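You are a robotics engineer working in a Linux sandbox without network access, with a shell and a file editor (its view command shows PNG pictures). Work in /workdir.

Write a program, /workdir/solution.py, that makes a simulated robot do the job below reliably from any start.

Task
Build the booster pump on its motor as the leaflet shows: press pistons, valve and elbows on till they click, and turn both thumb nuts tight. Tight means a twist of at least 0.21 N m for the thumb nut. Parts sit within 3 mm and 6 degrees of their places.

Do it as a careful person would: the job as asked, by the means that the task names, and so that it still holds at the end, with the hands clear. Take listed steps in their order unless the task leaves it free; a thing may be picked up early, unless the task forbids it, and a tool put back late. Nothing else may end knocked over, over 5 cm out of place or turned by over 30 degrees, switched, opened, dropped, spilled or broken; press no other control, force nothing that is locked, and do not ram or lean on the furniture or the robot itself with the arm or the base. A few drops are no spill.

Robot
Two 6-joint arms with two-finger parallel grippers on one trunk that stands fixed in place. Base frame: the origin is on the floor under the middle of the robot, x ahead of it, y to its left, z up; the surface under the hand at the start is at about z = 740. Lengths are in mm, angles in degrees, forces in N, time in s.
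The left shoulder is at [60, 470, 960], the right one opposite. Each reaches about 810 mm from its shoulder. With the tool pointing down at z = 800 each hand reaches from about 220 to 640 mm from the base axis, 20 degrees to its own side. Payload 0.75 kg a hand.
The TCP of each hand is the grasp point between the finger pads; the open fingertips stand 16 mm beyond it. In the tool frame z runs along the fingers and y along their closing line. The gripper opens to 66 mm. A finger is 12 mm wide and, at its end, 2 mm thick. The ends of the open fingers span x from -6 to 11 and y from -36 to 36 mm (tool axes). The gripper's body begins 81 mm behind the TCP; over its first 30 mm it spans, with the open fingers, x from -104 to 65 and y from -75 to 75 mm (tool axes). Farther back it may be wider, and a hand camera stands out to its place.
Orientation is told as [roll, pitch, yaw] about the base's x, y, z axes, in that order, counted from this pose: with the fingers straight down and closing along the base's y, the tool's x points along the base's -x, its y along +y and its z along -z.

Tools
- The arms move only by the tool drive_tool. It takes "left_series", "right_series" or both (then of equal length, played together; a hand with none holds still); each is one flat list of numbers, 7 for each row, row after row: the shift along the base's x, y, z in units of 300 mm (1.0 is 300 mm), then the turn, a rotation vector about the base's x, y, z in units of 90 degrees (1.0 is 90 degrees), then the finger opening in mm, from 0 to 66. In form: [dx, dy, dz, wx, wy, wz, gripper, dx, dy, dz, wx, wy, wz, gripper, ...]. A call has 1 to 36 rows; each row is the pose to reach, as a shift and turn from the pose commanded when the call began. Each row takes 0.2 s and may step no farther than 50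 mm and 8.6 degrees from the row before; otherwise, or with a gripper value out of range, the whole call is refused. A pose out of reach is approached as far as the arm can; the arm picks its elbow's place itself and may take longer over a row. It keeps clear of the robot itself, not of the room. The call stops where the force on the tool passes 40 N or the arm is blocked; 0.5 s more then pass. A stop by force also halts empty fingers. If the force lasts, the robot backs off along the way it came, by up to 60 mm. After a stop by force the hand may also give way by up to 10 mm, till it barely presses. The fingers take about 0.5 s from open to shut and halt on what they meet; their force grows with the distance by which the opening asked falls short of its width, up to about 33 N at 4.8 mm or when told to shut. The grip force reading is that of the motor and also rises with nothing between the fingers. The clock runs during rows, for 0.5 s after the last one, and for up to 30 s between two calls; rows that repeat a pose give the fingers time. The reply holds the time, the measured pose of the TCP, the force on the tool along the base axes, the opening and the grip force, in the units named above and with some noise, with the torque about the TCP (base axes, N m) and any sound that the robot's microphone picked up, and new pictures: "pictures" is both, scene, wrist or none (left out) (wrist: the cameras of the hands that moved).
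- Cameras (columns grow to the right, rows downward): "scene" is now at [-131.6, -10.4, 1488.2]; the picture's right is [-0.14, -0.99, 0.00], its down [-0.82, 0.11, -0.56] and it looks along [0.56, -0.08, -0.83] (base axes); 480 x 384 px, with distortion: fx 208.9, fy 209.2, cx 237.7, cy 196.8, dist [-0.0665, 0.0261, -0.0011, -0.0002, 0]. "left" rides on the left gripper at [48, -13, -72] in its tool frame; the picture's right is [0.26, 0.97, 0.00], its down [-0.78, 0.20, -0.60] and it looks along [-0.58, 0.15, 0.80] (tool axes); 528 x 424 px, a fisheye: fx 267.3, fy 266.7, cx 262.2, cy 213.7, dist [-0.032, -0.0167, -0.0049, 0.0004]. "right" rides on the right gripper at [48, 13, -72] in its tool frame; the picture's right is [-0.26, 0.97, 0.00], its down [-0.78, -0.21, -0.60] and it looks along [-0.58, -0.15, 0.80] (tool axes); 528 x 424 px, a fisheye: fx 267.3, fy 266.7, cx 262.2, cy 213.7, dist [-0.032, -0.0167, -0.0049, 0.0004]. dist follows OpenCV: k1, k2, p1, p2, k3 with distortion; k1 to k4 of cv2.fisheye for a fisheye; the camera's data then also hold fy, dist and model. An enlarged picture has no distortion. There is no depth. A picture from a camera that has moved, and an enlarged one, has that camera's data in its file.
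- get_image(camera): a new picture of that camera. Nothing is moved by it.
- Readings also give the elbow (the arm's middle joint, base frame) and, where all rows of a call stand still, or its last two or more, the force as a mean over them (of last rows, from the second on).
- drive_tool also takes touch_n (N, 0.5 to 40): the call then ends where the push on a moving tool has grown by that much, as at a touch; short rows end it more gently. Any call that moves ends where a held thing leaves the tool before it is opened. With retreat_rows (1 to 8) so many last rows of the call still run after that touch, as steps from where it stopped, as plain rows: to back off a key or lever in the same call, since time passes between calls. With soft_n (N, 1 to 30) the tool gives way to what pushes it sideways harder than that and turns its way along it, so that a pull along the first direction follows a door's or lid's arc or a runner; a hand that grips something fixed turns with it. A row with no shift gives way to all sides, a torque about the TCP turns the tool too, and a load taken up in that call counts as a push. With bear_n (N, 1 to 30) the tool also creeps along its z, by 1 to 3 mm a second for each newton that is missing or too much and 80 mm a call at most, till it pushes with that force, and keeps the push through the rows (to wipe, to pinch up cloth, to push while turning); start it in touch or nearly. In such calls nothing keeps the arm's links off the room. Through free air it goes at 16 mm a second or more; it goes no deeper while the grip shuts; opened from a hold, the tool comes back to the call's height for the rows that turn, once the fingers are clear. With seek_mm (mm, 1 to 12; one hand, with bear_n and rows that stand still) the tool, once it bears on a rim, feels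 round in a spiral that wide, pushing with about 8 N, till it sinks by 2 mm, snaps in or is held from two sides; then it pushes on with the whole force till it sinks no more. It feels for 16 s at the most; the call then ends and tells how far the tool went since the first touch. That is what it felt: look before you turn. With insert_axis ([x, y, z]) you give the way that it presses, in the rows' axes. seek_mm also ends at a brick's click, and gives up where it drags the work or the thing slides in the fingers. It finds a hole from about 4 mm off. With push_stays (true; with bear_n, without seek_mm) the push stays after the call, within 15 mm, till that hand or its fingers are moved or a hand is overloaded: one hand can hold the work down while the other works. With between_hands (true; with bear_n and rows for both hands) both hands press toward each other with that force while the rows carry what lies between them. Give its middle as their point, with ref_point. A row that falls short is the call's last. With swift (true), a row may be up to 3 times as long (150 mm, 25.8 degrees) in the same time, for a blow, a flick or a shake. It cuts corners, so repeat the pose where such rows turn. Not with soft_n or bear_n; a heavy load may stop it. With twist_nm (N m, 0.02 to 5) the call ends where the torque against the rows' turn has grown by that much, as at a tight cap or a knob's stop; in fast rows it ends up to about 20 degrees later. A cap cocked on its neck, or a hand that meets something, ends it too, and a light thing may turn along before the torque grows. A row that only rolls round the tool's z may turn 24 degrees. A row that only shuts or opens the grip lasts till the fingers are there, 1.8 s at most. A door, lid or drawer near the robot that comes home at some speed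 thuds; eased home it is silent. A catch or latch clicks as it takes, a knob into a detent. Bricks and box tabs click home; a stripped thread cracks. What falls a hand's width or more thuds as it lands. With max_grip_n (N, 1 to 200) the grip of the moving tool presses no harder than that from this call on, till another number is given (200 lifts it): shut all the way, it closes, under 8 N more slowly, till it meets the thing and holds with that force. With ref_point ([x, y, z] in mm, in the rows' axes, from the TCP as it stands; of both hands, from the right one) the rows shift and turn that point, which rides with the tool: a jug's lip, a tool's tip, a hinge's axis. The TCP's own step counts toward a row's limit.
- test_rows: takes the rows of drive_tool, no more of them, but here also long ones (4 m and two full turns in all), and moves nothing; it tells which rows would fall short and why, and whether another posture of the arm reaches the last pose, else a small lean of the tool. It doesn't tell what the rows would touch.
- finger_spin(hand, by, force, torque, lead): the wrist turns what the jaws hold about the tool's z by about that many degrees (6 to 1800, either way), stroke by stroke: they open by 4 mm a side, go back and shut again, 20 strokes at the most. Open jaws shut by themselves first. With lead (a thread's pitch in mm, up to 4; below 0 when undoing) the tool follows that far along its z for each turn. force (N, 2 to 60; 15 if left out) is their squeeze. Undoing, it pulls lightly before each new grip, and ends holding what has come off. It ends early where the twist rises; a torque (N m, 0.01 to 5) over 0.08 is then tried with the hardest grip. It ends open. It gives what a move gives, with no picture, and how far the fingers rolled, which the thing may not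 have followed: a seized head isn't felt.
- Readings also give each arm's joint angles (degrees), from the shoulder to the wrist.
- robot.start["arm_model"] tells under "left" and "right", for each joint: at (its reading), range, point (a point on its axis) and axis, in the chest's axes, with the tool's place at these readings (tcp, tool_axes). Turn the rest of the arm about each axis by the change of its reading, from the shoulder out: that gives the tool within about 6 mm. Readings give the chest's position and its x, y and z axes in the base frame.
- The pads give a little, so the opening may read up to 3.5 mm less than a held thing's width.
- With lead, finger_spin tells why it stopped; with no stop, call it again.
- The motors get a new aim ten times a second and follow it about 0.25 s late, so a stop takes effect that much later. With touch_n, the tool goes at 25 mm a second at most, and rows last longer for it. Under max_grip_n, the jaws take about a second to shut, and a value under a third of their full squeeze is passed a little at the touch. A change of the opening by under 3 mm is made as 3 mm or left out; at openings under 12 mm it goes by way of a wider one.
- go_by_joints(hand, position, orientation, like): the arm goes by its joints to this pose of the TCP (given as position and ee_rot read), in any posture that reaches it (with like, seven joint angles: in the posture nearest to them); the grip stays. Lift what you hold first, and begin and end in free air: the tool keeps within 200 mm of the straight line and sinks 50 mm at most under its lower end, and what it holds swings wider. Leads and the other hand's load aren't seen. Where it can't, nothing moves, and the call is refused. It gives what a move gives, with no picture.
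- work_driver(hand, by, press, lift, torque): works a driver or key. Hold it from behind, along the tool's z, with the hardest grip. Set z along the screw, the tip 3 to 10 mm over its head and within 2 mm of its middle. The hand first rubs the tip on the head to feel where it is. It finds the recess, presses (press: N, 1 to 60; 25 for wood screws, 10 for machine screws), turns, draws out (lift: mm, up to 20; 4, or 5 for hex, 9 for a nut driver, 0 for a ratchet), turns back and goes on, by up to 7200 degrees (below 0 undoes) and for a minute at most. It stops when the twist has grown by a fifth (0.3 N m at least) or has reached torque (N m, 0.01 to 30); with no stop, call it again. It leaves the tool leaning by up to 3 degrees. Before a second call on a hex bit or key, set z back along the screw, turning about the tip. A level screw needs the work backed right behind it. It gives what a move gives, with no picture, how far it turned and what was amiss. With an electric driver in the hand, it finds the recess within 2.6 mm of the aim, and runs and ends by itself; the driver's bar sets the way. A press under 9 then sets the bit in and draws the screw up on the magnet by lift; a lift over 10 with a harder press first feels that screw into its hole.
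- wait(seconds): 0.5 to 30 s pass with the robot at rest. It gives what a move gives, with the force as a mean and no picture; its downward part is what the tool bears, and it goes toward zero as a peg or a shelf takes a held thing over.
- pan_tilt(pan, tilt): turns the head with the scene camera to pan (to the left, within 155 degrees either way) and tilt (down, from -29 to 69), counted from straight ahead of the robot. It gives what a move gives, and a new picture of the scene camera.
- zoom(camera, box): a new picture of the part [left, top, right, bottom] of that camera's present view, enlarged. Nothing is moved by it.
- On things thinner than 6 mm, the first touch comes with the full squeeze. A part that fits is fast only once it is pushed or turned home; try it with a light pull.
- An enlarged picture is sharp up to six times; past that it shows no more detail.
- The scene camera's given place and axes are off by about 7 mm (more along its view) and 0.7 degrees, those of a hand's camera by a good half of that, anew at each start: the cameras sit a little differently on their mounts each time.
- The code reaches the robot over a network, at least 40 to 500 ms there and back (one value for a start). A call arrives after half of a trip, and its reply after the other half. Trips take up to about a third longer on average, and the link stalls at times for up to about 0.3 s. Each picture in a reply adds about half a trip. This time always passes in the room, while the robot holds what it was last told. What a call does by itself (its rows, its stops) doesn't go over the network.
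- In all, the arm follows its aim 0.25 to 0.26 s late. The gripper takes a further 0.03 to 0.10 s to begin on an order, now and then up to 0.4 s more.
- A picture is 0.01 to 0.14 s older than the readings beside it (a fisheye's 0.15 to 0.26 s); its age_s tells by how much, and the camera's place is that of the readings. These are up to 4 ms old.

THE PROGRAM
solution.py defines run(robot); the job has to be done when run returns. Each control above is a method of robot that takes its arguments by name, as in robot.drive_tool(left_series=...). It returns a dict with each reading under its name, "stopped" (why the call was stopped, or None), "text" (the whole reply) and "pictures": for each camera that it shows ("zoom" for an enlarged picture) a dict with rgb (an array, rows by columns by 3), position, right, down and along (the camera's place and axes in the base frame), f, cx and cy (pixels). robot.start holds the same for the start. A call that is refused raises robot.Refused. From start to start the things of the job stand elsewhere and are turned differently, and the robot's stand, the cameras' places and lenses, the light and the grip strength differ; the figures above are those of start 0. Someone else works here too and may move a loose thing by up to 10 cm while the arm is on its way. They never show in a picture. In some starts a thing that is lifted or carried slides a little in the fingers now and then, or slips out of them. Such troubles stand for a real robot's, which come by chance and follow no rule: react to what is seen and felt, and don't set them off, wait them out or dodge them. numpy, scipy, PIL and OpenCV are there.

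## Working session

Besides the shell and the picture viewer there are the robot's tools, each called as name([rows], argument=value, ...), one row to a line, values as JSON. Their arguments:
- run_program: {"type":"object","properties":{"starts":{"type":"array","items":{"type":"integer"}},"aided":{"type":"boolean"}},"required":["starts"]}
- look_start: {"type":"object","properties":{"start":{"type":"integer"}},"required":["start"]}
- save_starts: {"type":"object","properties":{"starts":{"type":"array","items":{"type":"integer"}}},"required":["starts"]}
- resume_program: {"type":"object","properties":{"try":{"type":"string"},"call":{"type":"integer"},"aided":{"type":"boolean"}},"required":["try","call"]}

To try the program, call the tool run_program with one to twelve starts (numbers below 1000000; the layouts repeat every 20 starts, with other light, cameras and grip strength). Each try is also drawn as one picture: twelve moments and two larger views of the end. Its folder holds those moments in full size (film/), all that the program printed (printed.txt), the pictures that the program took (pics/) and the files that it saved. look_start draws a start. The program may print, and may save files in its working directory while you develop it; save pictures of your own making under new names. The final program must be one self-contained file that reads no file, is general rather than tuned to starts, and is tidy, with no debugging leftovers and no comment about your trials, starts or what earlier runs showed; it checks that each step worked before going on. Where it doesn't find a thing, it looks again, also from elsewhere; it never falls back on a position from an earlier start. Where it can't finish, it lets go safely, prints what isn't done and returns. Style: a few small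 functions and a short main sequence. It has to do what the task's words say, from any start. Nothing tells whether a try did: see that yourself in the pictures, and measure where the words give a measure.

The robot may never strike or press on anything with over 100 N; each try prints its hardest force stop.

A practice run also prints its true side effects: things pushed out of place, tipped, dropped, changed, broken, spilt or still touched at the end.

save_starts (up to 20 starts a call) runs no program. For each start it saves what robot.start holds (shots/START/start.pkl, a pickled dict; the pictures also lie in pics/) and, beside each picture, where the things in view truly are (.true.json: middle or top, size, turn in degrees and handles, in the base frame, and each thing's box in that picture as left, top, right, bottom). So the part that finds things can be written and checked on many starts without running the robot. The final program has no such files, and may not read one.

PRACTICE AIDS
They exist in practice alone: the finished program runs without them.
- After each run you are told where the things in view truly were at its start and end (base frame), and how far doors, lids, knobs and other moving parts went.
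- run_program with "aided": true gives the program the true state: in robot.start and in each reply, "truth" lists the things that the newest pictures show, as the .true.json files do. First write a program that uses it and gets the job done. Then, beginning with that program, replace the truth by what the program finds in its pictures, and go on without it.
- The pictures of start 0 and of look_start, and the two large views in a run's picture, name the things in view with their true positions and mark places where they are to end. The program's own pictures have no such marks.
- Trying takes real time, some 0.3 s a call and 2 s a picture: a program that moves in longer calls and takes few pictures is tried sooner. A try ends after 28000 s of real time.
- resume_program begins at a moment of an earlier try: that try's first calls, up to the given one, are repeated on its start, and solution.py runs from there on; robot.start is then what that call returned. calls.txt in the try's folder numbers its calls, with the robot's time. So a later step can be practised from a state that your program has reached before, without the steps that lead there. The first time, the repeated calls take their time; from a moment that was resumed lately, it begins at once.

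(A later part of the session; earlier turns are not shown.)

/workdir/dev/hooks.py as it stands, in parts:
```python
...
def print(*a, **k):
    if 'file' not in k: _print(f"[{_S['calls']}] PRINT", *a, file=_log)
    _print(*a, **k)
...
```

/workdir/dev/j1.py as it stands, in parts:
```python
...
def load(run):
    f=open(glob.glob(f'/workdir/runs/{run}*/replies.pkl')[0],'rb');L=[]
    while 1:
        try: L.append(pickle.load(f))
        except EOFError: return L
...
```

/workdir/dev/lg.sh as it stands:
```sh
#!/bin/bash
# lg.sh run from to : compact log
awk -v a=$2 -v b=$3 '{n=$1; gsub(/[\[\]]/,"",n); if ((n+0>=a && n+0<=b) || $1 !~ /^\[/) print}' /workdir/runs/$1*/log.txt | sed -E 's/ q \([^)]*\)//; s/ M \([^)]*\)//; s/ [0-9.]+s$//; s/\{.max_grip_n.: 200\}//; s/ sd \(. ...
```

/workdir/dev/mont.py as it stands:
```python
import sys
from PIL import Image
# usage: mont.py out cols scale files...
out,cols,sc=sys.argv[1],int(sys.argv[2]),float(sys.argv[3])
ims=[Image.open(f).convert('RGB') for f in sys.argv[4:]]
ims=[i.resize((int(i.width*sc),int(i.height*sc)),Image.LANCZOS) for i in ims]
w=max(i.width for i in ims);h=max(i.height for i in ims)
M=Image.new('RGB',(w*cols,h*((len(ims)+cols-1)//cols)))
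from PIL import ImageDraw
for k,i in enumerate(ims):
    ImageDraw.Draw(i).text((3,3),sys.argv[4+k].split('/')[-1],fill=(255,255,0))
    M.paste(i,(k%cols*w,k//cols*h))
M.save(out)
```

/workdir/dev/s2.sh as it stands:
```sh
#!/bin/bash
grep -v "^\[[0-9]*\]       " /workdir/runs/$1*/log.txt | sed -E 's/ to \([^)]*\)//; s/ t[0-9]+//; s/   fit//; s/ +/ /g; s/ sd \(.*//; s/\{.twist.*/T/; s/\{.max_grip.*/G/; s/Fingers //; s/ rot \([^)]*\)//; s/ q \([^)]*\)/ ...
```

View /tmp/m.png

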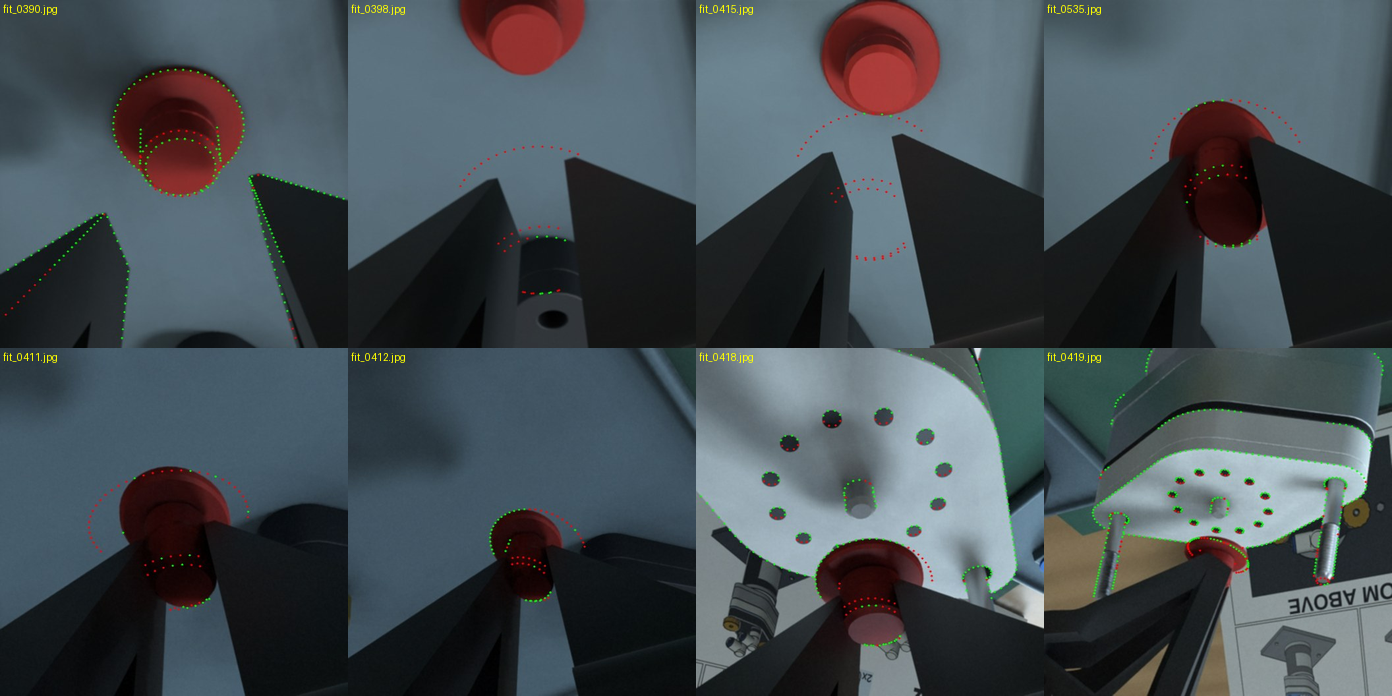

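```bash
cd /workdir/dev && cat > /tmp/g1.py <<'E'
import sys; sys.path.insert(0,'/workdir/dev')
from j1 import *
def show(run,a,b,side='right'):
    L=load(run);print(run)
    for i in range(a,min(b+1,len(L))):
        n,kw,o=L[i]
        if n=='drive_tool' and side+'_series' in kw:
            print(' ',i,f"t{o['clock']:.1f} n{len(kw[side+'_series'])//7} ask {kw[side+'_series'][-1]:.1f} g {o[side+'_opening']} F {o[side+'_grasp_force']}",{k:v for k,v in kw.items() if 'series' not in k},o['stopped'] or '')
if __name__=='__main__':
    a=sys.argv[1:]
    while a: show(a[0],int(a[1]),int(a[2])); a=a[3:]
E
python3 /tmp/g1.py 036_start0 395 403 036_start5 408 423 036_start8 388 390 036_start8 412 420 036_start8 532 549; ls ../runs/028_start0 | head -3; grep -n "g [0-9]\.[0-9]\|g 1[0-2]\." ../runs/028_start0/log.txt | cut -c1-160 | head -20
```

```text
036_start0
  395 t629.8 n1 ask 21.4 g 21.7 F 0.1 {} 
  396 t631.9 n2 ask 8.5 g 6.8 F 13.1 {'max_grip_n': 200} 
  397 t633.8 n5 ask 8.5 g 9.5 F 0.0 {} 
  401 t637.7 n4 ask 8.5 g 9.5 F 0.1 {} 
  402 t642.0 n17 ask 8.5 g 9.5 F 0.0 {} 
  403 t643.4 n3 ask 8.5 g 9.5 F 0.0 {} 
036_start5
  408 t515.1 n2 ask 21.4 g 21.4 F 0.1 {} 
  409 t517.0 n2 ask 8.5 g 8.3 F 4.3 {'max_grip_n': 200} 
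  410 t518.6 n5 ask 8.5 g 8.3 F 3.9 {} 
  414 t521.0 n4 ask 8.5 g 8.3 F 4.1 {} 
  415 t526.3 n23 ask 8.5 g 8.3 F 4.3 {} 
  416 t527.7 n4 ask 8.5 g 8.3 F 3.7 {} 
  417 t528.9 n3 ask 8.5 g 9.6 F 8.4 {} 
  420 t531.7 n5 ask 8.5 g 11.8 F 17.5 {} 
  423 t533.5 n1 ask 8.5 g 11.8 F 17.7 {} 
036_start8
  388 t536.5 n2 ask 21.4 g 21.8 F 0.0 {} 
  389 t537.8 n2 ask 8.5 g 8.8 F 3.5 {'max_grip_n': 200} 
  390 t539.1 n5 ask 8.5 g 8.8 F 2.9 {} stopped in row 4 (right hand): the held thing left the tool; the commanded pose is now the measured one
036_start8
  412 t567.5 n1 ask 21.4 g 21.8 F 0.1 {} 
  413 t569.5 n2 ask 8.5 g 7.3 F 6.7 {'max_grip_n': 200} 
  414 t571.2 n5 ask 8.5 g 8.6 F 0.1 {} 
  418 t574.6 n6 ask 8.5 g 8.6 F 0.0 {} 
  419 t578.3 n15 ask 8.5 g 8.6 F 0.1 {} 
  420 t579.6 n3 ask 8.5 g 8.6 F 0.1 {} 
036_start8
  532 t708.6 n1 ask 21.4 g 21.1 F 0.1 {} 
  533 t709.9 n2 ask 8.5 g 9.0 F 2.3 {'max_grip_n': 200} 
  534 t711.6 n5 ask 8.5 g 9.0 F 2.8 {} 
  539 t719.8 n6 ask 8.5 g 9.0 F 2.4 {} 
  540 t723.4 n15 ask 8.5 g 9.0 F 2.6 {} 
  541 t724.8 n3 ask 8.5 g 9.0 F 2.2 {} 
  542 t726.0 n2 ask 8.5 g 10.6 F 5.3 {} 
  545 t728.6 n3 ask 8.5 g 12.1 F 18.5 {} 
  548 t730.7 n1 ask 8.5 g 12.1 F 18.1 {} 
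  549 t731.6 n1 ask 8.5 g 12.1 F 18.3 {} 
calls.txt
film
film.png
27:[493] R t733 n3 tips (347.4 -195.3 747.6) F (-0.4 0.2 2.0) M (0.01 0.05 0.06) g 8.7 q (40 26 119 20 27 -64) 
28:[494] R t735 n5 outlet valve to (347.4 -195.7 788.9) err (1.2 -1.5 -4.6) rot (-0.2 0.1 -0.0) F (0.0 0.1 -2.1) M (0.06 -0.07 -0.04) g 8.7 q (39 20 118 15 34 -
30:[495] R t736 n4 outlet valve to (348.6 -197.3 818.3) err (0.6 0.4 1.0) rot (-0.1 0.0 -0.0) F (-0.1 -0.2 -1.9) M (0.06 -0.08 -0.03) g 8.7 q (39 15 117 12 40 -
31:[496] R t741 n17 outlet valve to (404.2 14.4 944.9) err (3.6 2.4 -4.5) rot (-0.8 -1.3 -0.1) F (-3.8 -6.0 -1.6) M (0.05 -0.09 0.03) g 8.7 q (57 43 45 -7 79 5)
32:[497] R t742 n3 outlet valve to (404.2 14.4 921.2) err (-1.1 0.2 -8.0) rot (-0.6 0.4 -0.4) F (3.1 4.2 -0.4) M (-0.05 0.02 0.00) g 8.7 q (56 42 51 -6 75 6) 
33:[498] R t743 n1 outlet valve to (404.2 14.4 910.2) err (-1.3 -0.3 -1.2) rot (0.0 0.2 0.1) F (3.8 5.7 0.5) M (-0.04 0.05 0.04) g 9.9 q (56 42 53 -6 72 5) 
41:[501] R t747 n2 outlet valve to (404.1 14.4 902.5) err (0.3 0.0 0.5) rot (-0.2 -0.2 -0.1) F (4.4 6.0 0.6) M (-0.11 0.00 -0.03) g 11.8 q (56 41 55 -5 70 5) 
50:[504] R t749 n1 outlet valve to (404.1 14.4 898.0) err (1.0 0.5 3.6) rot (0.0 -0.4 0.1) F (1.2 2.4 1.9) M (-0.10 0.05 -0.03) g 11.8 q (56 41 55 -5 70 5) 
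51:[505] R t750 n1 outlet valve to (404.1 14.4 898.0) err (-0.7 -0.6 2.9) rot (-0.4 0.1 0.1) F (-0.8 -1.0 -0.4) M (0.05 -0.07 0.01) g 11.8 q (56 41 55 -5 70 5) 
52:[506] R t752 n1 outlet valve to (404.1 14.4 898.0) err (-0.5 -0.6 0.0) rot (-0.4 0.2 0.1) F (-0.4 -0.3 -0.2) M (-0.10 0.02 -0.04) g 11.8 q (56 42 55 -5 70 5)
53:[507] R t753 n1 outlet valve to (404.1 14.4 897.7) err (0.3 -0.2 0.2) rot (-0.2 0.1 0.1) F (-1.7 -0.9 -0.3) M (-0.06 0.01 -0.02) g 11.8 q (56 42 55 -5 70 5) 
54:[508] R t754 n1 outlet valve to (404.1 14.4 895.5) err (0.7 0.5 2.5) rot (-0.0 0.0 0.0) F (-1.5 -2.2 0.5) M (-0.07 0.04 -0.05) g 11.8 q (56 42 55 -5 70 5) 
55:[509] R t755 n1 outlet valve to (404.1 14.4 897.7) err (-0.9 -0.8 -2.7) rot (-0.5 0.6 -0.2) F (-2.4 -4.3 -1.1) M (0.07 -0.11 0.03) g 11.8 q (56 42 55 -5 70 5
56:[510] R t756 n1 outlet valve to (404.1 14.4 892.4) err (0.1 0.6 2.3) rot (-0.1 0.4 -0.2) F (-1.6 -2.0 0.4) M (-0.10 0.01 -0.03) g 11.8 q (56 42 55 -4 70 5) 
57:[511] R t758 n1 outlet valve to (404.1 14.4 892.2) err (0.7 1.3 2.2) rot (-0.0 0.2 0.2) F (-2.1 -2.4 2.2) M (0.04 0.00 0.02) g 11.8 q (56 42 55 -4 69 5) 
58:[512] R t758 n1 outlet valve to (404.1 14.4 891.9) err (0.4 0.3 1.1) rot (-0.3 0.4 -0.1) F (-0.2 -0.3 0.9) M (0.12 -0.03 0.02) g 11.8 q (56 42 55 -5 69 5) 
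60:[513] R t760 n1 outlet valve to (404.1 14.4 888.9) err (0.3 0.1 1.9) rot (-0.2 -0.2 0.2) F (2.3 3.4 4.4) M (-0.08 0.06 0.01) g 11.8 q (56 42 57 -5 68 5) 
61:[514] R t761 n1 outlet valve to (404.1 14.4 888.5) err (0.3 0.1 2.3) rot (-0.2 -0.3 0.0) F (2.9 3.2 4.5) M (-0.13 0.07 0.01) g 11.8 q (56 42 57 -5 68 5) 
63:[515] R t762 n1 tips (405.1 14.9 894.3) F (1.5 4.9 5.8) M (0.02 0.01 -0.02) g 11.8 q (56 41 57 -5 68 5) 
64:[516] R t763 n1 tips (404.5 14.1 894.4) F (4.9 6.6 10.1) M (-0.03 0.00 0.01) g 11.8 q (56 41 57 -5 68 5) 
```

```bash
cd /workdir && for r in 020 021 022 023 024 025 026 027; do echo "== $r"; grep -n "outlet valve to" runs/${r}_start0/log.txt | sed -E 's/ rot \([^)]*\)//; s/ M \([^)]*\)//; s/ q \(.*//' | cut -c1-130 | awk 'NR%3==1' | head -7; done
```

```text
== 020
== 021
32:[498] R t740 n5 outlet valve to (347.4 -195.7 788.9) err (-2.4 -0.8 -3.1) F (-0.3 0.1 -2.7) g 6.5
36:[501] R t748 n3 outlet valve to (404.2 14.4 917.2) err (0.3 0.0 -4.7) F (4.5 7.2 0.0) g 6.5
66:[521] R t770 n1 outlet valve to (404.2 14.4 892.0) err (1.0 1.2 3.3) F (-0.5 -0.1 -1.4) g 12.2
== 022
== 023
== 024
== 025
== 026
== 027grep: runs/020_start0/log.txt: No such file or directory
grep: runs/022_start0/log.txt: No such file or directory
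grep: runs/023_start0/log.txt: No such file or directory
grep: runs/024_start0/log.txt: No such file or directory
grep: runs/025_start0/log.txt: No such file or directory
grep: runs/026_start0/log.txt: No such file or directory
grep: runs/027_start0/log.txt: No such file or directory
```

```bash
cd /workdir && dev/s2.sh 036_start5 | awk '/==== step 10/,/^\[60[0-9]/' | grep -v "fit.*motor.* ok\| motor ok" | cut -c1-125 | head -190
```

```text
[433] ==== step 10 head gasket
[433] plan left head gasket 5.7 lean 35 heading 21
[434] R n4 err (-7.9 -8.1 -7.2) F (0.9 0.9 -1.5) M 0.03 g 16.0 
[435] R n18 err (53.0 57.5 60.9) F (4.9 5.1 1.5) M -0.02 g 16.0 
[435] -- pick
[436] L n19 err (-2.1 -1.2 4.9) F (-3.0 2.8 0.5) M 0.0 g 18.2 
[437] L n3 err (-1.1 -0.5 -0.3) F (-3.8 2.1 1.4) M -0.07 g 18.2 
[438] p438 left head gasket ok sh 0.98 me 0.98 n 229 d (-0.3 0.2 -0.7 -0.1 0.0 0.4)
[439] L n4 err (-0.2 0.6 0.1) F (-2.4 2.0 2.0) M 0.06 g 18.2 
[440] p440 left head gasket ok sh 0.97 me 0.95 n 209 d (0.7 -0.3 0.6 0.0 -0.1 -0.1)
[440] p440 left ok sh 0.91 me 0.91 n 174 d (0.1 -0.0 0.1 -0.1 0.0 -0.0)
[441] L n1 err (0.6 -0.4 0.8) F (-3.4 2.3 1.5) M 0.06 g 18.2 
[442] L n2 err (2.6 0.2 2.0) F (-0.4 1.2 2.0) M 0.07 g 18.2 
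[443] L n1 err (-0.5 -0.7 -0.2) F (-0.7 1.0 0.4) M -0.05 g 18.2 
[444] L n2 tips (574.2 216.7 752.0) F (0.6 -1.0 4.4) M -0.12 g 4.5 G
[445] L n5 head gasket err (-2.5 1.6 -10.1) F (1.9 -1.9 -3.3) M 0.01 g 4.2 
[446] p446 left head gasket ok sh 0.96 me 0.95 n 125 d (-0.3 -0.1 -0.2 3.3 -0.8 2.7)
[447] R n8 err (-0.5 -0.2 3.1) F (2.4 3.2 -0.1) M -0.01 g 16.0 
[448] -- thread_on
[449] L n3 head gasket err (-0.9 0.4 -2.2) F (-0.3 0.3 -3.0) M -0.11 g 4.2 
[451] L n28 head gasket err (1.2 0.4 10.0) F (-6.1 5.0 -2.2) M 0.04 g 4.2 
[452] L n3 head gasket err (-0.0 1.0 -9.5) F (8.0 -5.5 0.7) M -0.04 g 4.2 
[453] L n1 head gasket err (-0.8 -0.1 -4.6) F (1.4 -1.3 -0.6) M -0.04 g 4.2 
[454] L n1 head gasket err (0.4 -1.6 2.1) F (0.5 0.3 -2.3) M 0.05 g 4.2 
[454] -- measure
[456] p455 left head gasket ok sh 0.88 me 0.88 n 126 d (-0.7 0.7 0.4 -0.7 -0.1 0.3)
[456] p456 right head gasket ok sh 0.97 me 0.96 n 108 d (-0.2 0.5 1.0 -0.2 0.1 0.3)
[457] L n2 head gasket err (0.0 0.9 0.2) F (7.8 -6.5 0.4) M -0.03 g 4.2 
[457] -- measure
[459] p458 left head gasket ok sh 0.87 me 0.87 n 126 d (-0.1 0.0 -0.0 -0.0 -0.0 -0.1)
[459] p459 right head gasket ok sh 0.97 me 0.96 n 123 d (-0.0 0.2 -0.3 -0.1 -0.0 0.0)
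[459] -- enter
[460] L n1 head gasket err (0.0 0.8 2.4) F (-0.5 0.3 -1.2) M 0.04 g 4.2 
[461] L n1 head gasket err (-1.7 -0.7 3.4) F (-4.5 3.0 -0.7) M 0.04 g 4.2 
[462] L n1 head gasket err (0.7 -1.8 3.6) F (1.3 -1.3 1.1) M -0.04 g 4.2 
[463] L n1 head gasket err (-0.7 0.9 -1.6) F (-0.4 0.4 0.2) M 0.06 g 4.2 
[464] L n1 head gasket err (-0.4 1.0 0.5) F (-2.6 4.3 -1.4) M -0.05 g 4.2 
[465] L n1 head gasket err (-0.1 -0.6 1.3) F (-4.2 2.6 -0.1) M 0.0 g 4.2 
[466] L n1 head gasket err (0.2 -0.7 2.2) F (-5.6 4.6 -1.1) M -0.02 g 4.2 
[467] L n1 head gasket err (0.7 0.4 1.5) F (2.7 -1.4 1.0) M -0.03 g 4.2 
[468] L n1 head gasket err (0.1 0.8 -0.4) F (-3.0 3.1 0.6) M -0.01 g 4.2 
[469] L n1 head gasket err (0.4 0.6 0.2) F (-7.8 7.9 0.1) M -0.04 g 4.2 
[470] L n1 head gasket err (0.8 0.0 1.8) F (-2.4 5.6 6.5) M -0.1 g 4.2 
[471] L n1 head gasket err (0.6 0.0 -1.0) F (0.0 0.0 1.8) M -0.04 g 4.2 
[472] L n1 head gasket err (-0.6 -0.3 1.9) F (-4.6 3.5 1.5) M 0.08 g 4.2 
[473] L n1 head gasket err (-0.4 -0.2 2.1) F (-8.9 8.3 3.9) M -0.01 g 4.2 
[474] L n1 head gasket err (-0.0 -0.4 0.7) F (-4.9 5.5 7.2) M -0.08 g 4.2 
[475] L n1 tips (500.0 -7.4 925.4) F (-1.7 0.2 -1.1) M 0.02 g 4.2 
[476] L n3 head gasket err (-2.2 -0.8 -1.4) F (-1.0 0.1 -2.2) M 0.03 g 4.2 
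[476] -- measure
[478] p477 left head gasket ok sh 0.90 me 0.90 n 125 d (-0.2 0.1 0.1 0.4 -0.5 -0.2)
[478] p478 right head gasket ok sh 0.95 me 0.94 n 118 d (0.5 -0.1 0.6 -0.0 0.1 0.3)
[479] L n2 head gasket err (1.0 -2.2 7.5) F (2.9 -1.1 0.9) M 0.0 g 4.2 
[480] L n1 head gasket err (-1.3 1.4 -3.6) F (0.5 -0.5 -0.3) M 0.01 g 4.2 
[481] L n1 head gasket err (-0.2 1.5 0.9) F (-2.1 2.8 -1.7) M -0.04 g 4.2 
[481] -- measure
[483] p482 left head gasket ok sh 0.90 me 0.89 n 126 d (-0.1 0.0 -0.1 -0.1 0.0 -0.1)
[483] p483 right head gasket ok sh 0.96 me 0.93 n 124 d (0.6 -0.4 0.4 -0.0 0.0 0.1)
[483] -- enter
[484] L n1 head gasket err (1.0 -0.8 5.2) F (-4.7 3.8 -0.9) M 0.04 g 4.2 
[485] L n1 head gasket err (0.1 -1.8 2.3) F (-2.9 2.8 0.0) M 0.02 g 4.2 
[486] L n1 head gasket err (-0.4 0.7 -1.8) F (-2.1 1.9 -0.3) M 0.04 g 4.2 
[487] L n1 head gasket err (-0.1 1.0 0.1) F (-1.1 1.5 0.9) M -0.08 g 4.2 
[488] L n1 head gasket err (0.3 0.4 -1.6) F (0.4 1.7 7.6) M -0.1 g 4.2 
[489] L n1 head gasket err (1.2 0.5 1.8) F (1.0 -0.5 0.1) M -0.03 g 4.2 
[490] L n1 head gasket err (-0.8 -0.2 -2.2) F (-6.4 4.9 -1.9) M 0.06 g 4.2 
[491] L n1 head gasket err (-0.5 -0.5 2.3) F (-1.4 2.4 4.1) M -0.09 g 4.2 
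[492] L n1 head gasket err (-0.3 -0.6 1.2) F (-0.9 2.9 5.0) M -0.09 g 4.2 
[493] L n1 head gasket err (-0.3 -0.6 0.2) F (-1.7 3.7 9.4) M -0.15 g 4.2 
[494] L n1 tips (499.7 -7.7 925.3) F (2.1 -0.9 5.8) M -0.07 g 4.2 
[495] L n3 head gasket err (-0.7 0.4 -5.8) F (-2.2 1.1 -2.0) M 0.05 g 4.2 
[496] L n1 head gasket err (1.6 -0.7 -2.0) F (1.1 -0.2 -0.8) M -0.02 g 4.2 
[496] -- measure
[498] p497 left head gasket ok sh 0.87 me 0.86 n 126 d (-0.4 0.2 0.0 0.1 -0.5 -0.1)
[498] p498 right head gasket ok sh 0.96 me 0.95 n 117 d (0.4 -0.2 0.2 -0.1 -0.1 0.1)
[499] L n2 head gasket err (0.6 0.6 -2.8) F (8.2 -5.5 0.3) M -0.02 g 4.2 
[499] -- measure
[501] p500 left head gasket ok sh 0.92 me 0.92 n 126 d (-0.1 0.1 -0.0 -0.0 0.0 -0.1)
[501] p501 right head gasket ok sh 0.98 me 0.96 n 121 d (-0.2 0.4 -0.1 -0.1 -0.0 -0.0)
[501] -- enter
[502] L n1 head gasket err (1.2 -0.1 8.5) F (-5.2 4.5 -1.3) M 0.04 g 4.2 
[503] L n1 head gasket err (-1.4 1.4 -2.4) F (2.9 -1.6 0.7) M 0.03 g 4.2 
[504] L n1 head gasket err (0.4 0.1 1.2) F (2.1 -1.0 1.3) M -0.07 g 4.2 
[505] L n1 head gasket err (0.5 -0.1 2.3) F (0.0 0.0 0.4) M -0.01 g 4.2 
[506] L n1 head gasket err (0.8 0.2 0.2) F (1.6 1.3 3.5) M -0.06 g 4.2 
[507] L n1 head gasket err (-0.5 0.2 -0.0) F (-2.2 1.2 2.3) M 0.07 g 4.2 
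[508] L n1 head gasket err (-0.0 -0.4 2.3) F (1.5 0.1 4.1) M -0.03 g 4.2 
[509] L n1 head gasket err (-0.0 -0.4 1.8) F (-4.7 5.5 2.7) M 0.02 g 4.2 
[510] L n1 head gasket err (0.4 -0.6 2.3) F (0.5 0.6 9.6) M -0.04 g 4.2 
[511] L n1 head gasket err (0.1 -0.5 -1.9) F (3.9 -2.7 2.1) M 0.01 g 4.2 
[512] L n1 head gasket err (-0.1 -0.0 2.5) F (-1.7 2.4 2.3) M 0.07 g 4.2 
[513] L n1 head gasket err (-0.0 -0.2 2.4) F (-0.6 1.8 7.9) M 0.0 g 4.2 
[514] L n1 head gasket err (-0.1 -0.1 -0.8) F (0.8 -0.1 5.4) M -0.02 g 4.2 
[515] L n1 tips (500.4 -7.7 926.0) F (-3.5 4.2 -1.5) M 0.03 g 4.2 
[516] L n3 head gasket err (0.5 -0.8 4.7) F (5.1 -2.9 0.4) M -0.03 g 4.2 
[517] L n1 head gasket err (-0.1 0.1 -3.1) F (2.5 -3.4 1.3) M -0.02 g 4.2 
[517] -- measure
[519] p518 left head gasket ok sh 0.90 me 0.90 n 126 d (-0.3 0.3 -0.0 0.4 -0.6 0.4)
[519] p519 right head gasket ok sh 0.97 me 0.97 n 120 d (-0.2 0.3 -0.1 -0.1 -0.0 0.2)
[520] L n1 head gasket err (-0.6 -0.2 3.3) F (-6.5 5.8 -0.9) M 0.04 g 4.2 
[521] L n1 head gasket err (-0.1 -0.7 -0.2) F (-5.7 5.7 -1.0) M 0.06 g 4.2 
[521] -- measure
[523] p522 left head gasket ok sh 0.91 me 0.91 n 126 d (0.0 0.0 -0.0 -0.0 0.0 -0.0)
[523] p523 right head gasket ok sh 0.95 me 0.92 n 121 d (0.6 -0.4 0.3 -0.0 -0.1 0.0)
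[523] -- enter
[524] L n1 head gasket err (-0.0 -0.5 0.9) F (-4.2 3.8 -1.3) M 0.05 g 4.2 
[525] L n1 head gasket err (0.2 -0.3 2.1) F (1.5 -0.6 1.8) M -0.04 g 4.2 
[526] L n1 head gasket err (-0.4 0.6 -0.2) F (-7.4 5.7 0.8) M -0.01 g 4.2 
[527] L n1 head gasket err (0.2 -0.5 2.2) F (-9.1 8.0 2.7) M -0.03 g 4.2 
[528] L n1 head gasket err (0.5 -0.8 1.4) F (-1.3 1.9 5.5) M -0.14 g 4.2 
[529] L n1 head gasket err (0.4 -0.7 -0.8) F (0.0 0.1 3.0) M -0.1 g 4.2 
[530] L n1 head gasket err (0.1 -0.7 0.3) F (-0.7 -0.3 1.1) M -0.05 g 4.2 
[531] L n1 head gasket err (-1.5 0.4 -4.0) F (3.2 -2.9 1.4) M -0.05 g 4.2 
[531] -- slide
[532] L n2 head gasket err (-1.4 1.3 -11.8) F (6.6 -6.5 0.6) M -0.03 g 4.2 
[533] L n2 head gasket err (-1.3 1.9 -12.5) F (2.0 -3.5 -2.1) M 0.01 g 4.2 
[534] L n2 head gasket err (-1.6 1.8 -10.5) F (3.4 -4.1 -2.4) M -0.08 g 4.2 
[535] L n2 head gasket err (-1.1 1.7 -9.1) F (7.5 -7.6 0.6) M -0.09 g 4.2 
[535] -- press
[536] L n1 tips (499.2 -5.9 893.0) F (6.0 -4.7 4.0) M -0.03 g 4.2 
[536] -- let_go
[537] L n2 tips (498.4 -6.1 893.1) F (1.9 -1.1 1.6) M 0.04 g 13.1 G
[538] L n4 err (-1.3 0.6 -2.8) F (-2.0 2.6 -0.6) M 0.01 g 13.1 
[538] felt True
[538] -- measure
[540] p539 left head gasket ok sh 0.94 me 0.93 n 194 d (0.1 1.0 0.5 -0.0 -0.1 -0.1)
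[540] p540 right head gasket ok sh 0.97 me 0.97 n 168 d (0.2 0.2 -0.1 0.2 0.2 -0.1)
[540] paint 0.39
[540] paint 0.64
[540] SEAT head gasket (0.8 0.2 1.2 0.1 0.1 -0.2)
[540] ==== checkpoint 11 real 1296s
[540] ==== step 11 pump head
[540] plan right pump head 4.9 lean 35 heading -14
[541] L n3 err (1.3 -0.8 2.9) F (-6.9 5.2 -1.5) M 0.01 g 13.1 
[542] L n17 err (-6.2 7.2 -4.1) F (2.7 -3.1 0.4) M -0.01 g 13.1 
[542] -- pick
[543] R n18 err (-3.5 0.5 3.3) F (-3.6 -2.4 1.5) M -0.01 g 64.6 
[544] p544 right pump head ok sh 0.91 me 0.88 n 363 d (0.0 0.1 -1.7 0.0 0.3 0.4)
[545] R n4 err (0.4 0.4 -0.2) F (-4.0 -0.8 1.3) M -0.01 g 64.6 
[546] p546 right pump head ok sh 0.85 me 0.80 n 363 d (1.3 0.7 0.5 0.1 0.1 0.0)
[546] p546 right ok sh 0.94 me 0.94 n 174 d (-0.2 0.1 0.1 -0.0 -0.0 0.0)
[547] R n1 err (-0.7 -0.3 1.0) F (-2.4 -1.8 0.3) M -0.07 g 64.6 
[548] R n4 err (-0.2 -0.5 0.8) F (-2.2 -2.7 1.7) M -0.1 g 64.6 
[549] R n1 err (1.0 0.4 0.4) F (-1.7 -1.6 2.1) M -0.08 g 64.6 
[550] R n1 err (1.1 0.5 0.0) F (-0.9 -0.5 1.1) M -0.07 g 64.6 
[551] R n1 err (0.3 -1.0 -0.5) F (-2.3 -1.4 0.3) M 0.08 g 64.6 
[552] R n1 err (-0.5 -0.8 -0.7) F (-0.3 -0.2 -0.2) M -0.01 g 64.6 
[553] R n2 tips (581.1 -231.6 750.9) F (1.5 0.4 0.2) M -0.09 g 53.8 G
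[554] R n5 pump head err (-3.2 -1.0 -10.8) F (0.1 0.8 -2.7) M 0.06 g 53.8 
[555] p555 right pump head ok sh 0.81 me 0.81 n 320 d (-1.1 0.1 0.1 0.4 0.1 -0.0)
[556] -- thread_on
[557] R n3 pump head err (-0.6 0.5 -1.2) F (-0.1 -0.4 -3.4) M 0.02 g 53.8 
[558] R n24 pump head err (-0.5 0.4 10.1) F (-6.1 -5.9 -2.6) M -0.03 g 53.8 
[559] R n3 pump head err (0.6 1.4 3.1) F (0.8 1.1 1.9) M 0.06 g 53.8 
[560] R n1 pump head err (0.1 -0.4 -0.7) F (-1.7 -1.9 -1.3) M -0.03 g 53.8 
[560] -- measure
[562] p561 right pump head ok sh 0.74 me 0.74 n 320 d (-0.0 -0.2 0.2 -0.2 0.2 -0.1)
[562] p561 right motor BAD sh 0.48 me 0.44 n 245 d (-1.6 -1.5 -0.2 0.2 0.1 -0.0)
[562] p562 left pump head ok sh 0.84 me 0.84 n 152 d (0.3 0.1 -0.3 -0.1 0.1 0.1)
[563] R n1 pump head err (-0.3 1.1 -0.6) F (1.3 1.9 1.3) M 0.02 g 53.8 
[563] -- measure
[565] p564 right pump head ok sh 0.77 me 0.77 n 320 d (-0.1 -0.1 0.0 0.0 -0.0 -0.0)
[565] p565 left pump head ok sh 0.84 me 0.83 n 179 d (-0.0 -0.2 -0.7 0.0 0.0 -0.0)
[565] -- enter
[566] R n1 pump head err (-0.5 0.7 -0.3) F (1.8 1.9 1.7) M 0.04 g 53.8 
[567] R n1 pump head err (0.1 -0.2 -0.3) F (1.4 0.9 -0.2) M 0.01 g 53.8 
[568] R n1 pump head err (0.0 -0.7 1.1) F (-2.5 -2.1 0.1) M 0.0 g 53.8 
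[569] R n1 pump head err (-0.1 -0.6 2.4) F (-2.3 -3.1 1.5) M -0.01 g 53.8 
[570] R n1 pump head err (-0.5 -0.2 -2.1) F (-1.4 -1.0 -0.3) M 0.02 g 53.8 
[570] -- slide
[571] R n2 pump head err (0.3 0.3 -1.8) F (4.4 2.8 0.1) M 0.04 g 53.8 
[572] R n2 pump head err (0.3 0.9 0.2) F (1.6 1.9 0.2) M 0.03 g 53.8 
[573] R n1 pump head err (0.5 0.7 2.8) F (0.7 1.7 0.9) M 0.04 g 53.8 
[574] R n2 pump head err (0.5 0.7 2.7) F (0.8 0.5 0.8) M 0.01 g 53.8 
[575] R n1 pump head err (0.8 0.4 3.4) F (-0.1 -1.0 3.5) M -0.12 g 53.8 
[576] R n2 pump head err (0.8 0.3 6.2) F (0.3 -0.6 5.2) M -0.01 g 53.8 
[577] R n2 pump head err (1.2 0.7 8.9) F (-6.4 -5.2 7.4) M -0.39 g 53.8 
[577] -- press
[578] R n1 tips (526.5 3.6 900.0) F (1.5 1.0 2.5) M -0.07 g 53.8 
[578] -- let_go
[579] R n2 tips (526.1 3.6 899.9) F (2.4 2.7 0.6) M 0.01 g 59.5 G
[580] R n4 err (-1.5 -1.8 -12.4) F (0.1 1.4 -1.6) M -0.04 g 59.5 
[580] felt True
[580] -- measure
[582] p581 right pump head ok sh 0.77 me 0.77 n 331 d (0.8 0.1 1.4 0.1 0.3 -0.2)
[582] p582 left pump head ok sh 0.86 me 0.84 n 235 d (0.3 0.5 -0.9 0.0 0.1 0.0)
[582] paint 0.59
[582] paint 0.77
[582] SEAT pump head (0.5 -0.5 1.3 0.1 0.4 -0.1)
[582] ==== checkpoint 12 real 1415s
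```

```bash
cd /workdir && dev/lg.sh 036_start5 582 600 200 | grep -v "^\[[0-9]*\]       " | head -24; grep "^\[58[0-4]\] R" runs/036_start5/log.txt | sed -E 's/.* q /q /'; echo; dev/lg.sh 036_start12 141 183 170 | grep -v "^\[[0-9]*\]       \|  fit.*ok" | head -50
```

```text
[582]   fit p581 right pump head     ok  sh 0.77 me 0.77 n 331 d (0.8 0.1 1.4 0.1 0.3 -0.2)
[582]   fit p581 right motor         ok  sh 0.77 me 0.76 n 238 d (-0.0 -0.1 0.5 0.0 0.1 -0.1)
[582]   fit p582 left  pump head     ok  sh 0.86 me 0.84 n 235 d (0.3 0.5 -0.9 0.0 0.1 0.0)
[582]   fit p582 left  motor         ok  sh 0.81 me 0.80 n 178 d (0.4 -0.3 0.2 -0.0 0.1 -0.0)
[582] paint 0.59
[582] paint 0.77
[582] SEAT pump head (0.5 -0.5 1.3 0.1 0.4 -0.1)
[582] ==== checkpoint 12 real
[582] ==== step 12 thumb nut t690
[582] plan right thumb nut 2.7 lean 25 heading 77
[582] -- pick
[583] R t694 Fingers to (523.8 1.9 944.9) err (1.8 -0.7 -1.7) rot (-0.2 0.0 -0.5) F (1.0 1.6 -2.4) M -0.07 g 41.3 
[584] STOPPED stopped in row 13 (right hand): the force on the tool passed its limit at 46 N (the readings are from after the stop); the commanded pose is now the measured one
[584] R t697 Fingers to (463.3 -364.4 806.7) err (61.8 268.2 153.1) rot (10.5 -5.9 -11.5) F (-3.5 0.5 -0.1) M -0.08 g 32.6 
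[584] PRINT Trouble: the right arm was stopped.
[584] -- stand_back
[585] KEY heard thud
[585] TEXT heard: thud
[585] L t701 Fingers to (380.0 470.0 990.0) err (1.7 3.5 1.9) rot (1.2 -0.4 1.3) F (3.1 -0.3 0.7) M 0.01 g 13.1 
[586] R t706 Fingers to (380.0 -470.0 990.0) err (23.2 -27.8 14.6) rot (-3.3 -1.7 -2.0) F (3.8 0.5 1.0) M 0.04 g 36.5 
[586] plan right thumb nut 2.7 lean 25 heading 77
[587] L t711 Fingers to (393.1 113.8 1021.7) err (-1.9 2.2 -1.8) rot (-0.2 0.4 -0.5) F (-2.2 1.7 -0.3) M -0.01 g 13.1 
[587] -- pick
[588] R t716 Fingers to (463.3 -364.4 806.7) err (-2.3 -3.3 18.5) rot (0.8 -1.7 -2.4) F (0.5 0.2 0.9) M 0.09 g 36.5 
q (40 45 52 19 53 -33) 
q (40 44 48 18 58 -30) 
q (30 30 71 29 54 -60) 

[141] L t238 Fingers to (401.8 30.1 775.5) err (-3.8 4.5 -11.5) rot (1.3 0.9 0.1) F (-0.1 -0.2 -1.7) M 0.01 g 64.4 
[141] plan right drive housing 2.3 lean 20 heading 7
[142] L t242 Fingers to (398.0 34.6 898.9) err (2.0 -3.9 -0.2) rot (-0.2 -0.2 0.4) F (0.1 -0.4 -2.4) M -0.01 g 64.4 
[143] L t247 Fingers to (380.0 470.0 990.0) err (-1.7 1.9 10.1) rot (0.2 -2.4 -0.6) F (3.1 0.4 1.3) M 0.01 g 64.4 
[143] -- pick
[145] R t254 Fingers to (401.5 31.1 906.3) err (-3.9 -2.1 -9.1) rot (-1.3 1.4 -0.3) F (-4.6 -4.1 -1.0) M -0.01 g 64.4 
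[146] R t256 Fingers to (401.5 31.1 807.5) err (-0.3 0.6 3.4) rot (0.2 -0.6 0.5) F (0.3 0.8 1.6) M 0.01 g 64.4 
[148] R t258 Fingers to (401.0 30.8 773.2) err (-0.5 0.5 -0.2) rot (0.2 -0.2 -0.1) F (0.9 1.6 2.0) M 0.0 g 64.4 
[150] R t259 Fingers to (401.0 30.7 767.2) err (-0.9 0.3 0.7) rot (0.2 -0.1 -0.0) F (0.9 0.4 1.3) M 0.03 g 64.4 
[151] R t261 Fingers to (401.0 30.7 748.6) err (-0.6 -0.9 -0.2) rot (-0.0 -0.1 0.3) F (-1.6 -2.5 2.1) M 0.0 g 64.4 
[152] R t262 Fingers to (401.0 30.7 747.6) err (-0.5 -1.0 -1.5) rot (-0.0 -0.0 0.2) F (-3.8 -3.3 1.1) M 0.07 g 64.4 
[153] R t263 Fingers to (401.0 30.7 747.6) err (1.0 1.2 0.1) rot (0.6 -0.2 -0.3) F (0.9 0.3 -0.2) M -0.02 g 64.4 
[154] R t264 Fingers to (401.0 30.7 747.6) err (0.7 1.1 0.1) rot (0.5 -0.1 -0.3) F (0.5 2.6 -0.6) M -0.01 g 64.4 
[155] R t264 Fingers to (401.0 30.7 747.6) err (-0.1 -0.9 -0.4) rot (-0.1 0.3 -0.0) F (2.6 3.6 -1.6) M 0.0 g 64.4 
[156] R t266 tips (401.1 29.3 747.1) F (0.5 0.0 -0.5) M -0.03 g 54.9 
[157] R t268 drive housing to (401.1 29.7 785.0) err (-2.3 -3.3 -10.7) rot (-0.8 0.4 0.1) F (3.2 3.5 -4.0) M -0.02 g 54.9 
[159] L t273 Fingers to (399.0 49.9 1024.3) err (-4.5 -1.1 -9.3) rot (0.4 0.6 -0.2) F (-2.6 3.0 -0.7) M 0.01 g 64.4 
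[160] -- thread_on
[161] R t277 drive housing to (399.1 26.4 907.9) err (-0.6 -15.9 -37.4) rot (-4.9 2.9 -2.2) F (-1.6 -3.8 -21.9) M -0.1 g 54.9 
[162] STOPPED stopped in row 4 (right hand): the arm was blocked (hand on the other arm); the commanded pose is now the measured one
[162] R t278 drive housing to (522.9 -74.3 950.8) err (-123.0 85.1 -79.1) rot (-2.7 5.7 68.5) F (1.8 2.3 -1.2) M 0.01 g 54.9 
[162] PRINT Trouble: the right arm was stopped.
[162] -- stand_back
[163] R t280 drive housing to (399.9 10.7 901.6) err (7.1 0.1 0.0) rot (0.0 -1.0 -0.6) F (0.8 -2.0 -24.0) M -0.14 g 54.9 
[164] L t285 Fingers to (380.0 470.0 990.0) err (10.9 3.5 34.2) rot (1.1 -4.5 -0.9) F (4.3 -0.6 0.8) M 0.01 g 64.4 
[164] -- put_down
[166] R t289 drive housing to (402.9 15.7 922.3) err (-4.9 15.4 45.8) rot (4.4 -3.5 2.7) F (5.8 6.0 1.2) M 0.05 g 54.9 
[167] R t293 drive housing to (402.9 15.7 770.0) err (-1.6 -1.1 10.4) rot (1.1 -0.8 -0.1) F (0.1 0.7 -0.8) M -0.01 g 54.9 
[168] R t294 drive housing to (402.9 15.7 758.0) err (-1.9 -2.7 5.5) rot (0.7 -0.8 -0.3) F (0.2 0.6 0.4) M 0.01 g 54.9 
[169] R t294 drive housing to (402.9 15.7 758.0) err (-0.3 -2.1 -2.9) rot (0.9 -1.2 -0.3) F (-1.3 -2.6 -0.3) M 0.0 g 54.9 
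[170] R t295 drive housing to (402.9 15.7 758.0) err (2.5 3.4 1.8) rot (1.8 -1.7 -0.3) F (-2.8 -2.7 -0.5) M 0.01 g 54.9 
[171] R t296 drive housing to (402.9 15.7 758.0) err (0.8 1.3 1.2) rot (1.3 -1.4 0.0) F (1.4 2.3 -0.5) M 0.03 g 54.9 
[171] -- slide
[172] R t297 drive housing to (402.9 15.7 749.2) err (-4.0 -2.7 -4.8) rot (-0.7 0.5 0.2) F (-3.0 -4.5 0.2) M 0.01 g 54.9 
[173] R t298 drive housing to (402.9 15.7 746.2) err (-2.4 -1.6 -2.7) rot (-0.5 0.2 0.3) F (-0.9 -1.3 0.4) M -0.01 g 54.9 
[174] R t299 drive housing to (402.9 15.7 743.2) err (-2.3 -1.6 -1.7) rot (-0.6 0.1 0.2) F (-0.6 -2.0 0.3) M -0.01 g 54.9 
[175] R t300 drive housing to (402.9 15.7 740.2) err (-1.7 -1.2 0.5) rot (-0.4 -0.0 0.1) F (-2.3 -3.9 3.3) M 0.06 g 54.9 
[176] R t301 drive housing to (402.9 15.7 737.2) err (-1.2 -0.3 3.4) rot (-0.2 -0.2 0.2) F (-2.4 -3.1 4.9) M 0.01 g 54.9 
[177] R t302 drive housing to (402.9 15.7 734.2) err (-0.3 1.1 6.0) rot (0.1 -0.4 0.3) F (-1.8 -3.6 7.8) M 0.05 g 54.9 
[178] R t303 tips (402.1 16.5 747.0) F (3.5 2.7 4.3) M 0.07 g 54.9 
[178] -- let_go
[179] R t305 tips (401.9 16.8 747.1) F (0.6 -0.3 -0.7) M 0.0 g 64.8 
[180] R t307 Fingers to (401.9 16.8 777.1) err (-3.3 -5.0 -11.0) rot (-1.3 0.8 -0.0) F (1.6 3.2 -1.9) M 0.01 g 64.8 
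[181] R t310 Fingers to (398.6 11.8 920.5) err (2.3 2.9 -1.4) rot (-0.0 0.1 0.1) F (0.6 -0.2 -1.5) M -0.04 g 64.8 
[183] R t317 Fingers to (380.0 -470.0 990.0) err (0.0 3.7 12.2) rot (-0.2 -1.4 0.6) F (3.2 -0.4 0.5) M 0.0 g 64.8 
[183] plan right drive housing 2.0 lean 20 heading 7
[183] -- pick
```

```bash
cd /workdir && dev/s2.sh 036_start12 | awk '/^\[19[7-9]\]/,/^\[244/' | grep -v " motor ok" | cut -c1-125 | head -80; python3 dev/mont.py /tmp/m.png 3 0.85 $(ls runs/036_start12/fit_02[0-4]*.jpg | tail -8 | head -6)
```

```text
[197] -- thread_on
[198] R n12 drive housing err (1.8 0.9 1.6) F (0.0 0.2 -2.7) M 0.0 g 54.9 
[199] R n9 drive housing err (-0.5 1.8 10.0) F (-3.6 -2.3 -2.3) M 0.0 g 54.9 
[200] R n3 drive housing err (0.4 -0.3 -0.8) F (0.9 0.3 -0.3) M -0.01 g 54.9 
[200] -- measure
[202] p201 right drive housing ok sh 0.88 me 0.88 n 246 d (0.1 0.2 -0.1 0.2 0.0 -0.0)
[202] p202 left drive housing ok sh 0.94 me 0.93 n 193 d (0.2 -0.1 -0.6 -0.2 0.1 0.0)
[203] R n2 drive housing err (0.0 -0.1 -1.5) F (2.4 2.2 0.4) M -0.01 g 54.9 
[203] -- measure
[205] p204 right drive housing ok sh 0.90 me 0.90 n 246 d (0.1 0.0 -0.0 0.0 -0.0 -0.0)
[205] p205 left drive housing ok sh 0.94 me 0.94 n 184 d (-0.1 -0.1 0.1 -0.1 0.0 -0.0)
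[205] -- enter
[206] R n1 drive housing err (-0.9 -1.0 1.5) F (-4.4 -3.8 -1.6) M 0.02 g 54.9 
[207] R n1 drive housing err (-1.0 -1.0 -0.5) F (-4.5 -5.3 -1.7) M 0.0 g 54.9 
[208] R n1 drive housing err (0.3 0.2 -0.2) F (-6.2 -4.3 -2.4) M 0.0 g 54.9 
[209] R n1 drive housing err (1.3 0.9 2.9) F (-0.6 -0.4 -0.6) M 0.01 g 54.9 
[210] R n1 drive housing err (1.6 1.2 -0.5) F (1.6 3.1 5.1) M -0.04 g 54.9 
[211] R n1 drive housing err (-1.3 -1.7 -0.8) F (-0.7 0.1 -2.4) M -0.03 g 54.6 
[212] R n1 drive housing err (-0.0 -0.3 0.7) F (-0.4 -0.5 0.0) M 0.0 g 54.6 
[213] R n1 drive housing err (0.3 -0.3 2.0) F (-0.1 -1.0 3.3) M 0.02 g 54.6 
[214] R n1 drive housing err (0.4 -0.3 0.4) F (-1.3 0.1 5.5) M 0.05 g 54.6 
[215] R n1 tips (523.8 -74.3 930.8) F (-4.2 -3.4 -1.6) M 0.04 g 54.6 
[216] R n3 drive housing err (-0.1 -1.0 -4.9) F (3.8 2.9 -1.2) M 0.01 g 54.6 
[217] R n1 drive housing err (1.3 0.1 -3.6) F (4.4 3.0 -1.5) M 0.0 g 54.6 
[218] R n1 drive housing err (-0.6 -0.1 -2.7) F (0.2 -0.5 -3.4) M 0.0 g 54.6 
[218] -- measure
[220] p219 right drive housing ok sh 0.88 me 0.87 n 239 d (0.6 0.3 0.2 0.2 -1.9 -1.1)
[220] p220 left drive housing ok sh 0.93 me 0.92 n 188 d (0.0 -0.2 -0.2 0.1 0.2 -0.1)
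[221] R n2 drive housing err (-0.8 2.4 11.6) F (-5.9 -5.3 -2.2) M 0.0 g 54.6 
[222] R n1 drive housing err (0.1 0.2 3.0) F (-0.3 -0.6 -0.9) M 0.02 g 54.6 
[222] -- measure
[224] p223 right drive housing ok sh 0.88 me 0.88 n 238 d (0.0 0.0 0.0 0.0 -0.1 0.0)
[224] p224 left drive housing ok sh 0.94 me 0.94 n 188 d (0.1 -0.3 0.0 0.0 0.1 -0.1)
[224] -- enter
[225] R n1 drive housing err (0.1 -0.7 0.0) F (1.0 1.8 0.0) M -0.02 g 54.6 
[226] R n1 drive housing err (1.0 -0.1 1.3) F (0.7 0.5 1.3) M -0.06 g 54.6 
[227] R n1 drive housing err (0.2 -1.0 -1.0) F (-2.5 -1.8 0.1) M 0.02 g 54.6 
[228] R n1 drive housing err (-0.5 -0.6 -1.3) F (-4.6 -4.4 -0.4) M 0.03 g 54.6 
[229] R n1 drive housing err (-0.2 -0.5 0.9) F (-3.4 -2.6 0.4) M -0.01 g 54.6 
[230] R n1 drive housing err (-0.1 -0.3 2.1) F (-8.3 -7.1 3.4) M 0.04 g 54.6 
[230] -- slide
[231] R n2 drive housing err (1.2 0.3 9.2) F (-5.3 -4.4 10.7) M 0.25 g 54.6 
[231] -- press
[232] R n1 tips (524.1 -74.0 927.5) F (-1.0 -1.5 9.4) M 0.2 g 54.2 
[233] R n1 tips (523.6 -74.4 925.8) F (-3.1 -3.2 4.9) M 0.21 g 54.2 
[234] R n1 tips (523.3 -74.9 924.2) F (2.6 1.2 14.6) M 0.11 g 54.2 
[235] R n1 tips (523.4 -74.9 924.1) F (2.6 2.1 15.8) M 0.18 g 54.2 
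[236] R n1 tips (523.1 -75.3 924.4) F (-0.1 -0.9 -4.2) M -0.01 g 54.2 
[236] -- let_go
[237] R n2 tips (523.2 -75.0 924.3) F (-1.5 -1.7 -0.4) M 0.0 g 59.1 G
[238] R n4 err (0.3 -0.6 -1.9) F (-5.5 -5.2 -1.8) M 0.03 g 59.1 
[238] felt False
[238] -- measure
[240] p239 right drive housing BAD sh 0.40 me 0.39 n 228 d (-1.0 0.2 -1.0 -0.3 -0.3 0.4)
[240] p240 left drive housing BAD sh 0.31 me 0.29 n 236 d (0.1 -0.0 -1.4 1.6 1.2 -2.0)
[240] SEAT drive housing None
[241] R n16 err (-1.3 -0.6 3.0) F (3.0 2.7 0.4) M -0.01 g 59.1 
[241] -- measure
[243] p242 right drive housing BAD sh 0.39 me 0.38 n 231 d (-1.0 1.0 -0.5 -0.7 0.8 -1.5)
[243] p243 left drive housing BAD sh 0.29 me 0.27 n 241 d (-0.2 -0.3 -1.4 2.0 0.5 0.6)
[243] SEAT drive housing None
[243] PRINT Trouble: the drive housing is not on the pump.
[243] -- stand_back
[244] L n21 err (6.2 -3.9 17.1) F (3.4 -1.1 0.9) M -0.04 g 64.4 
```

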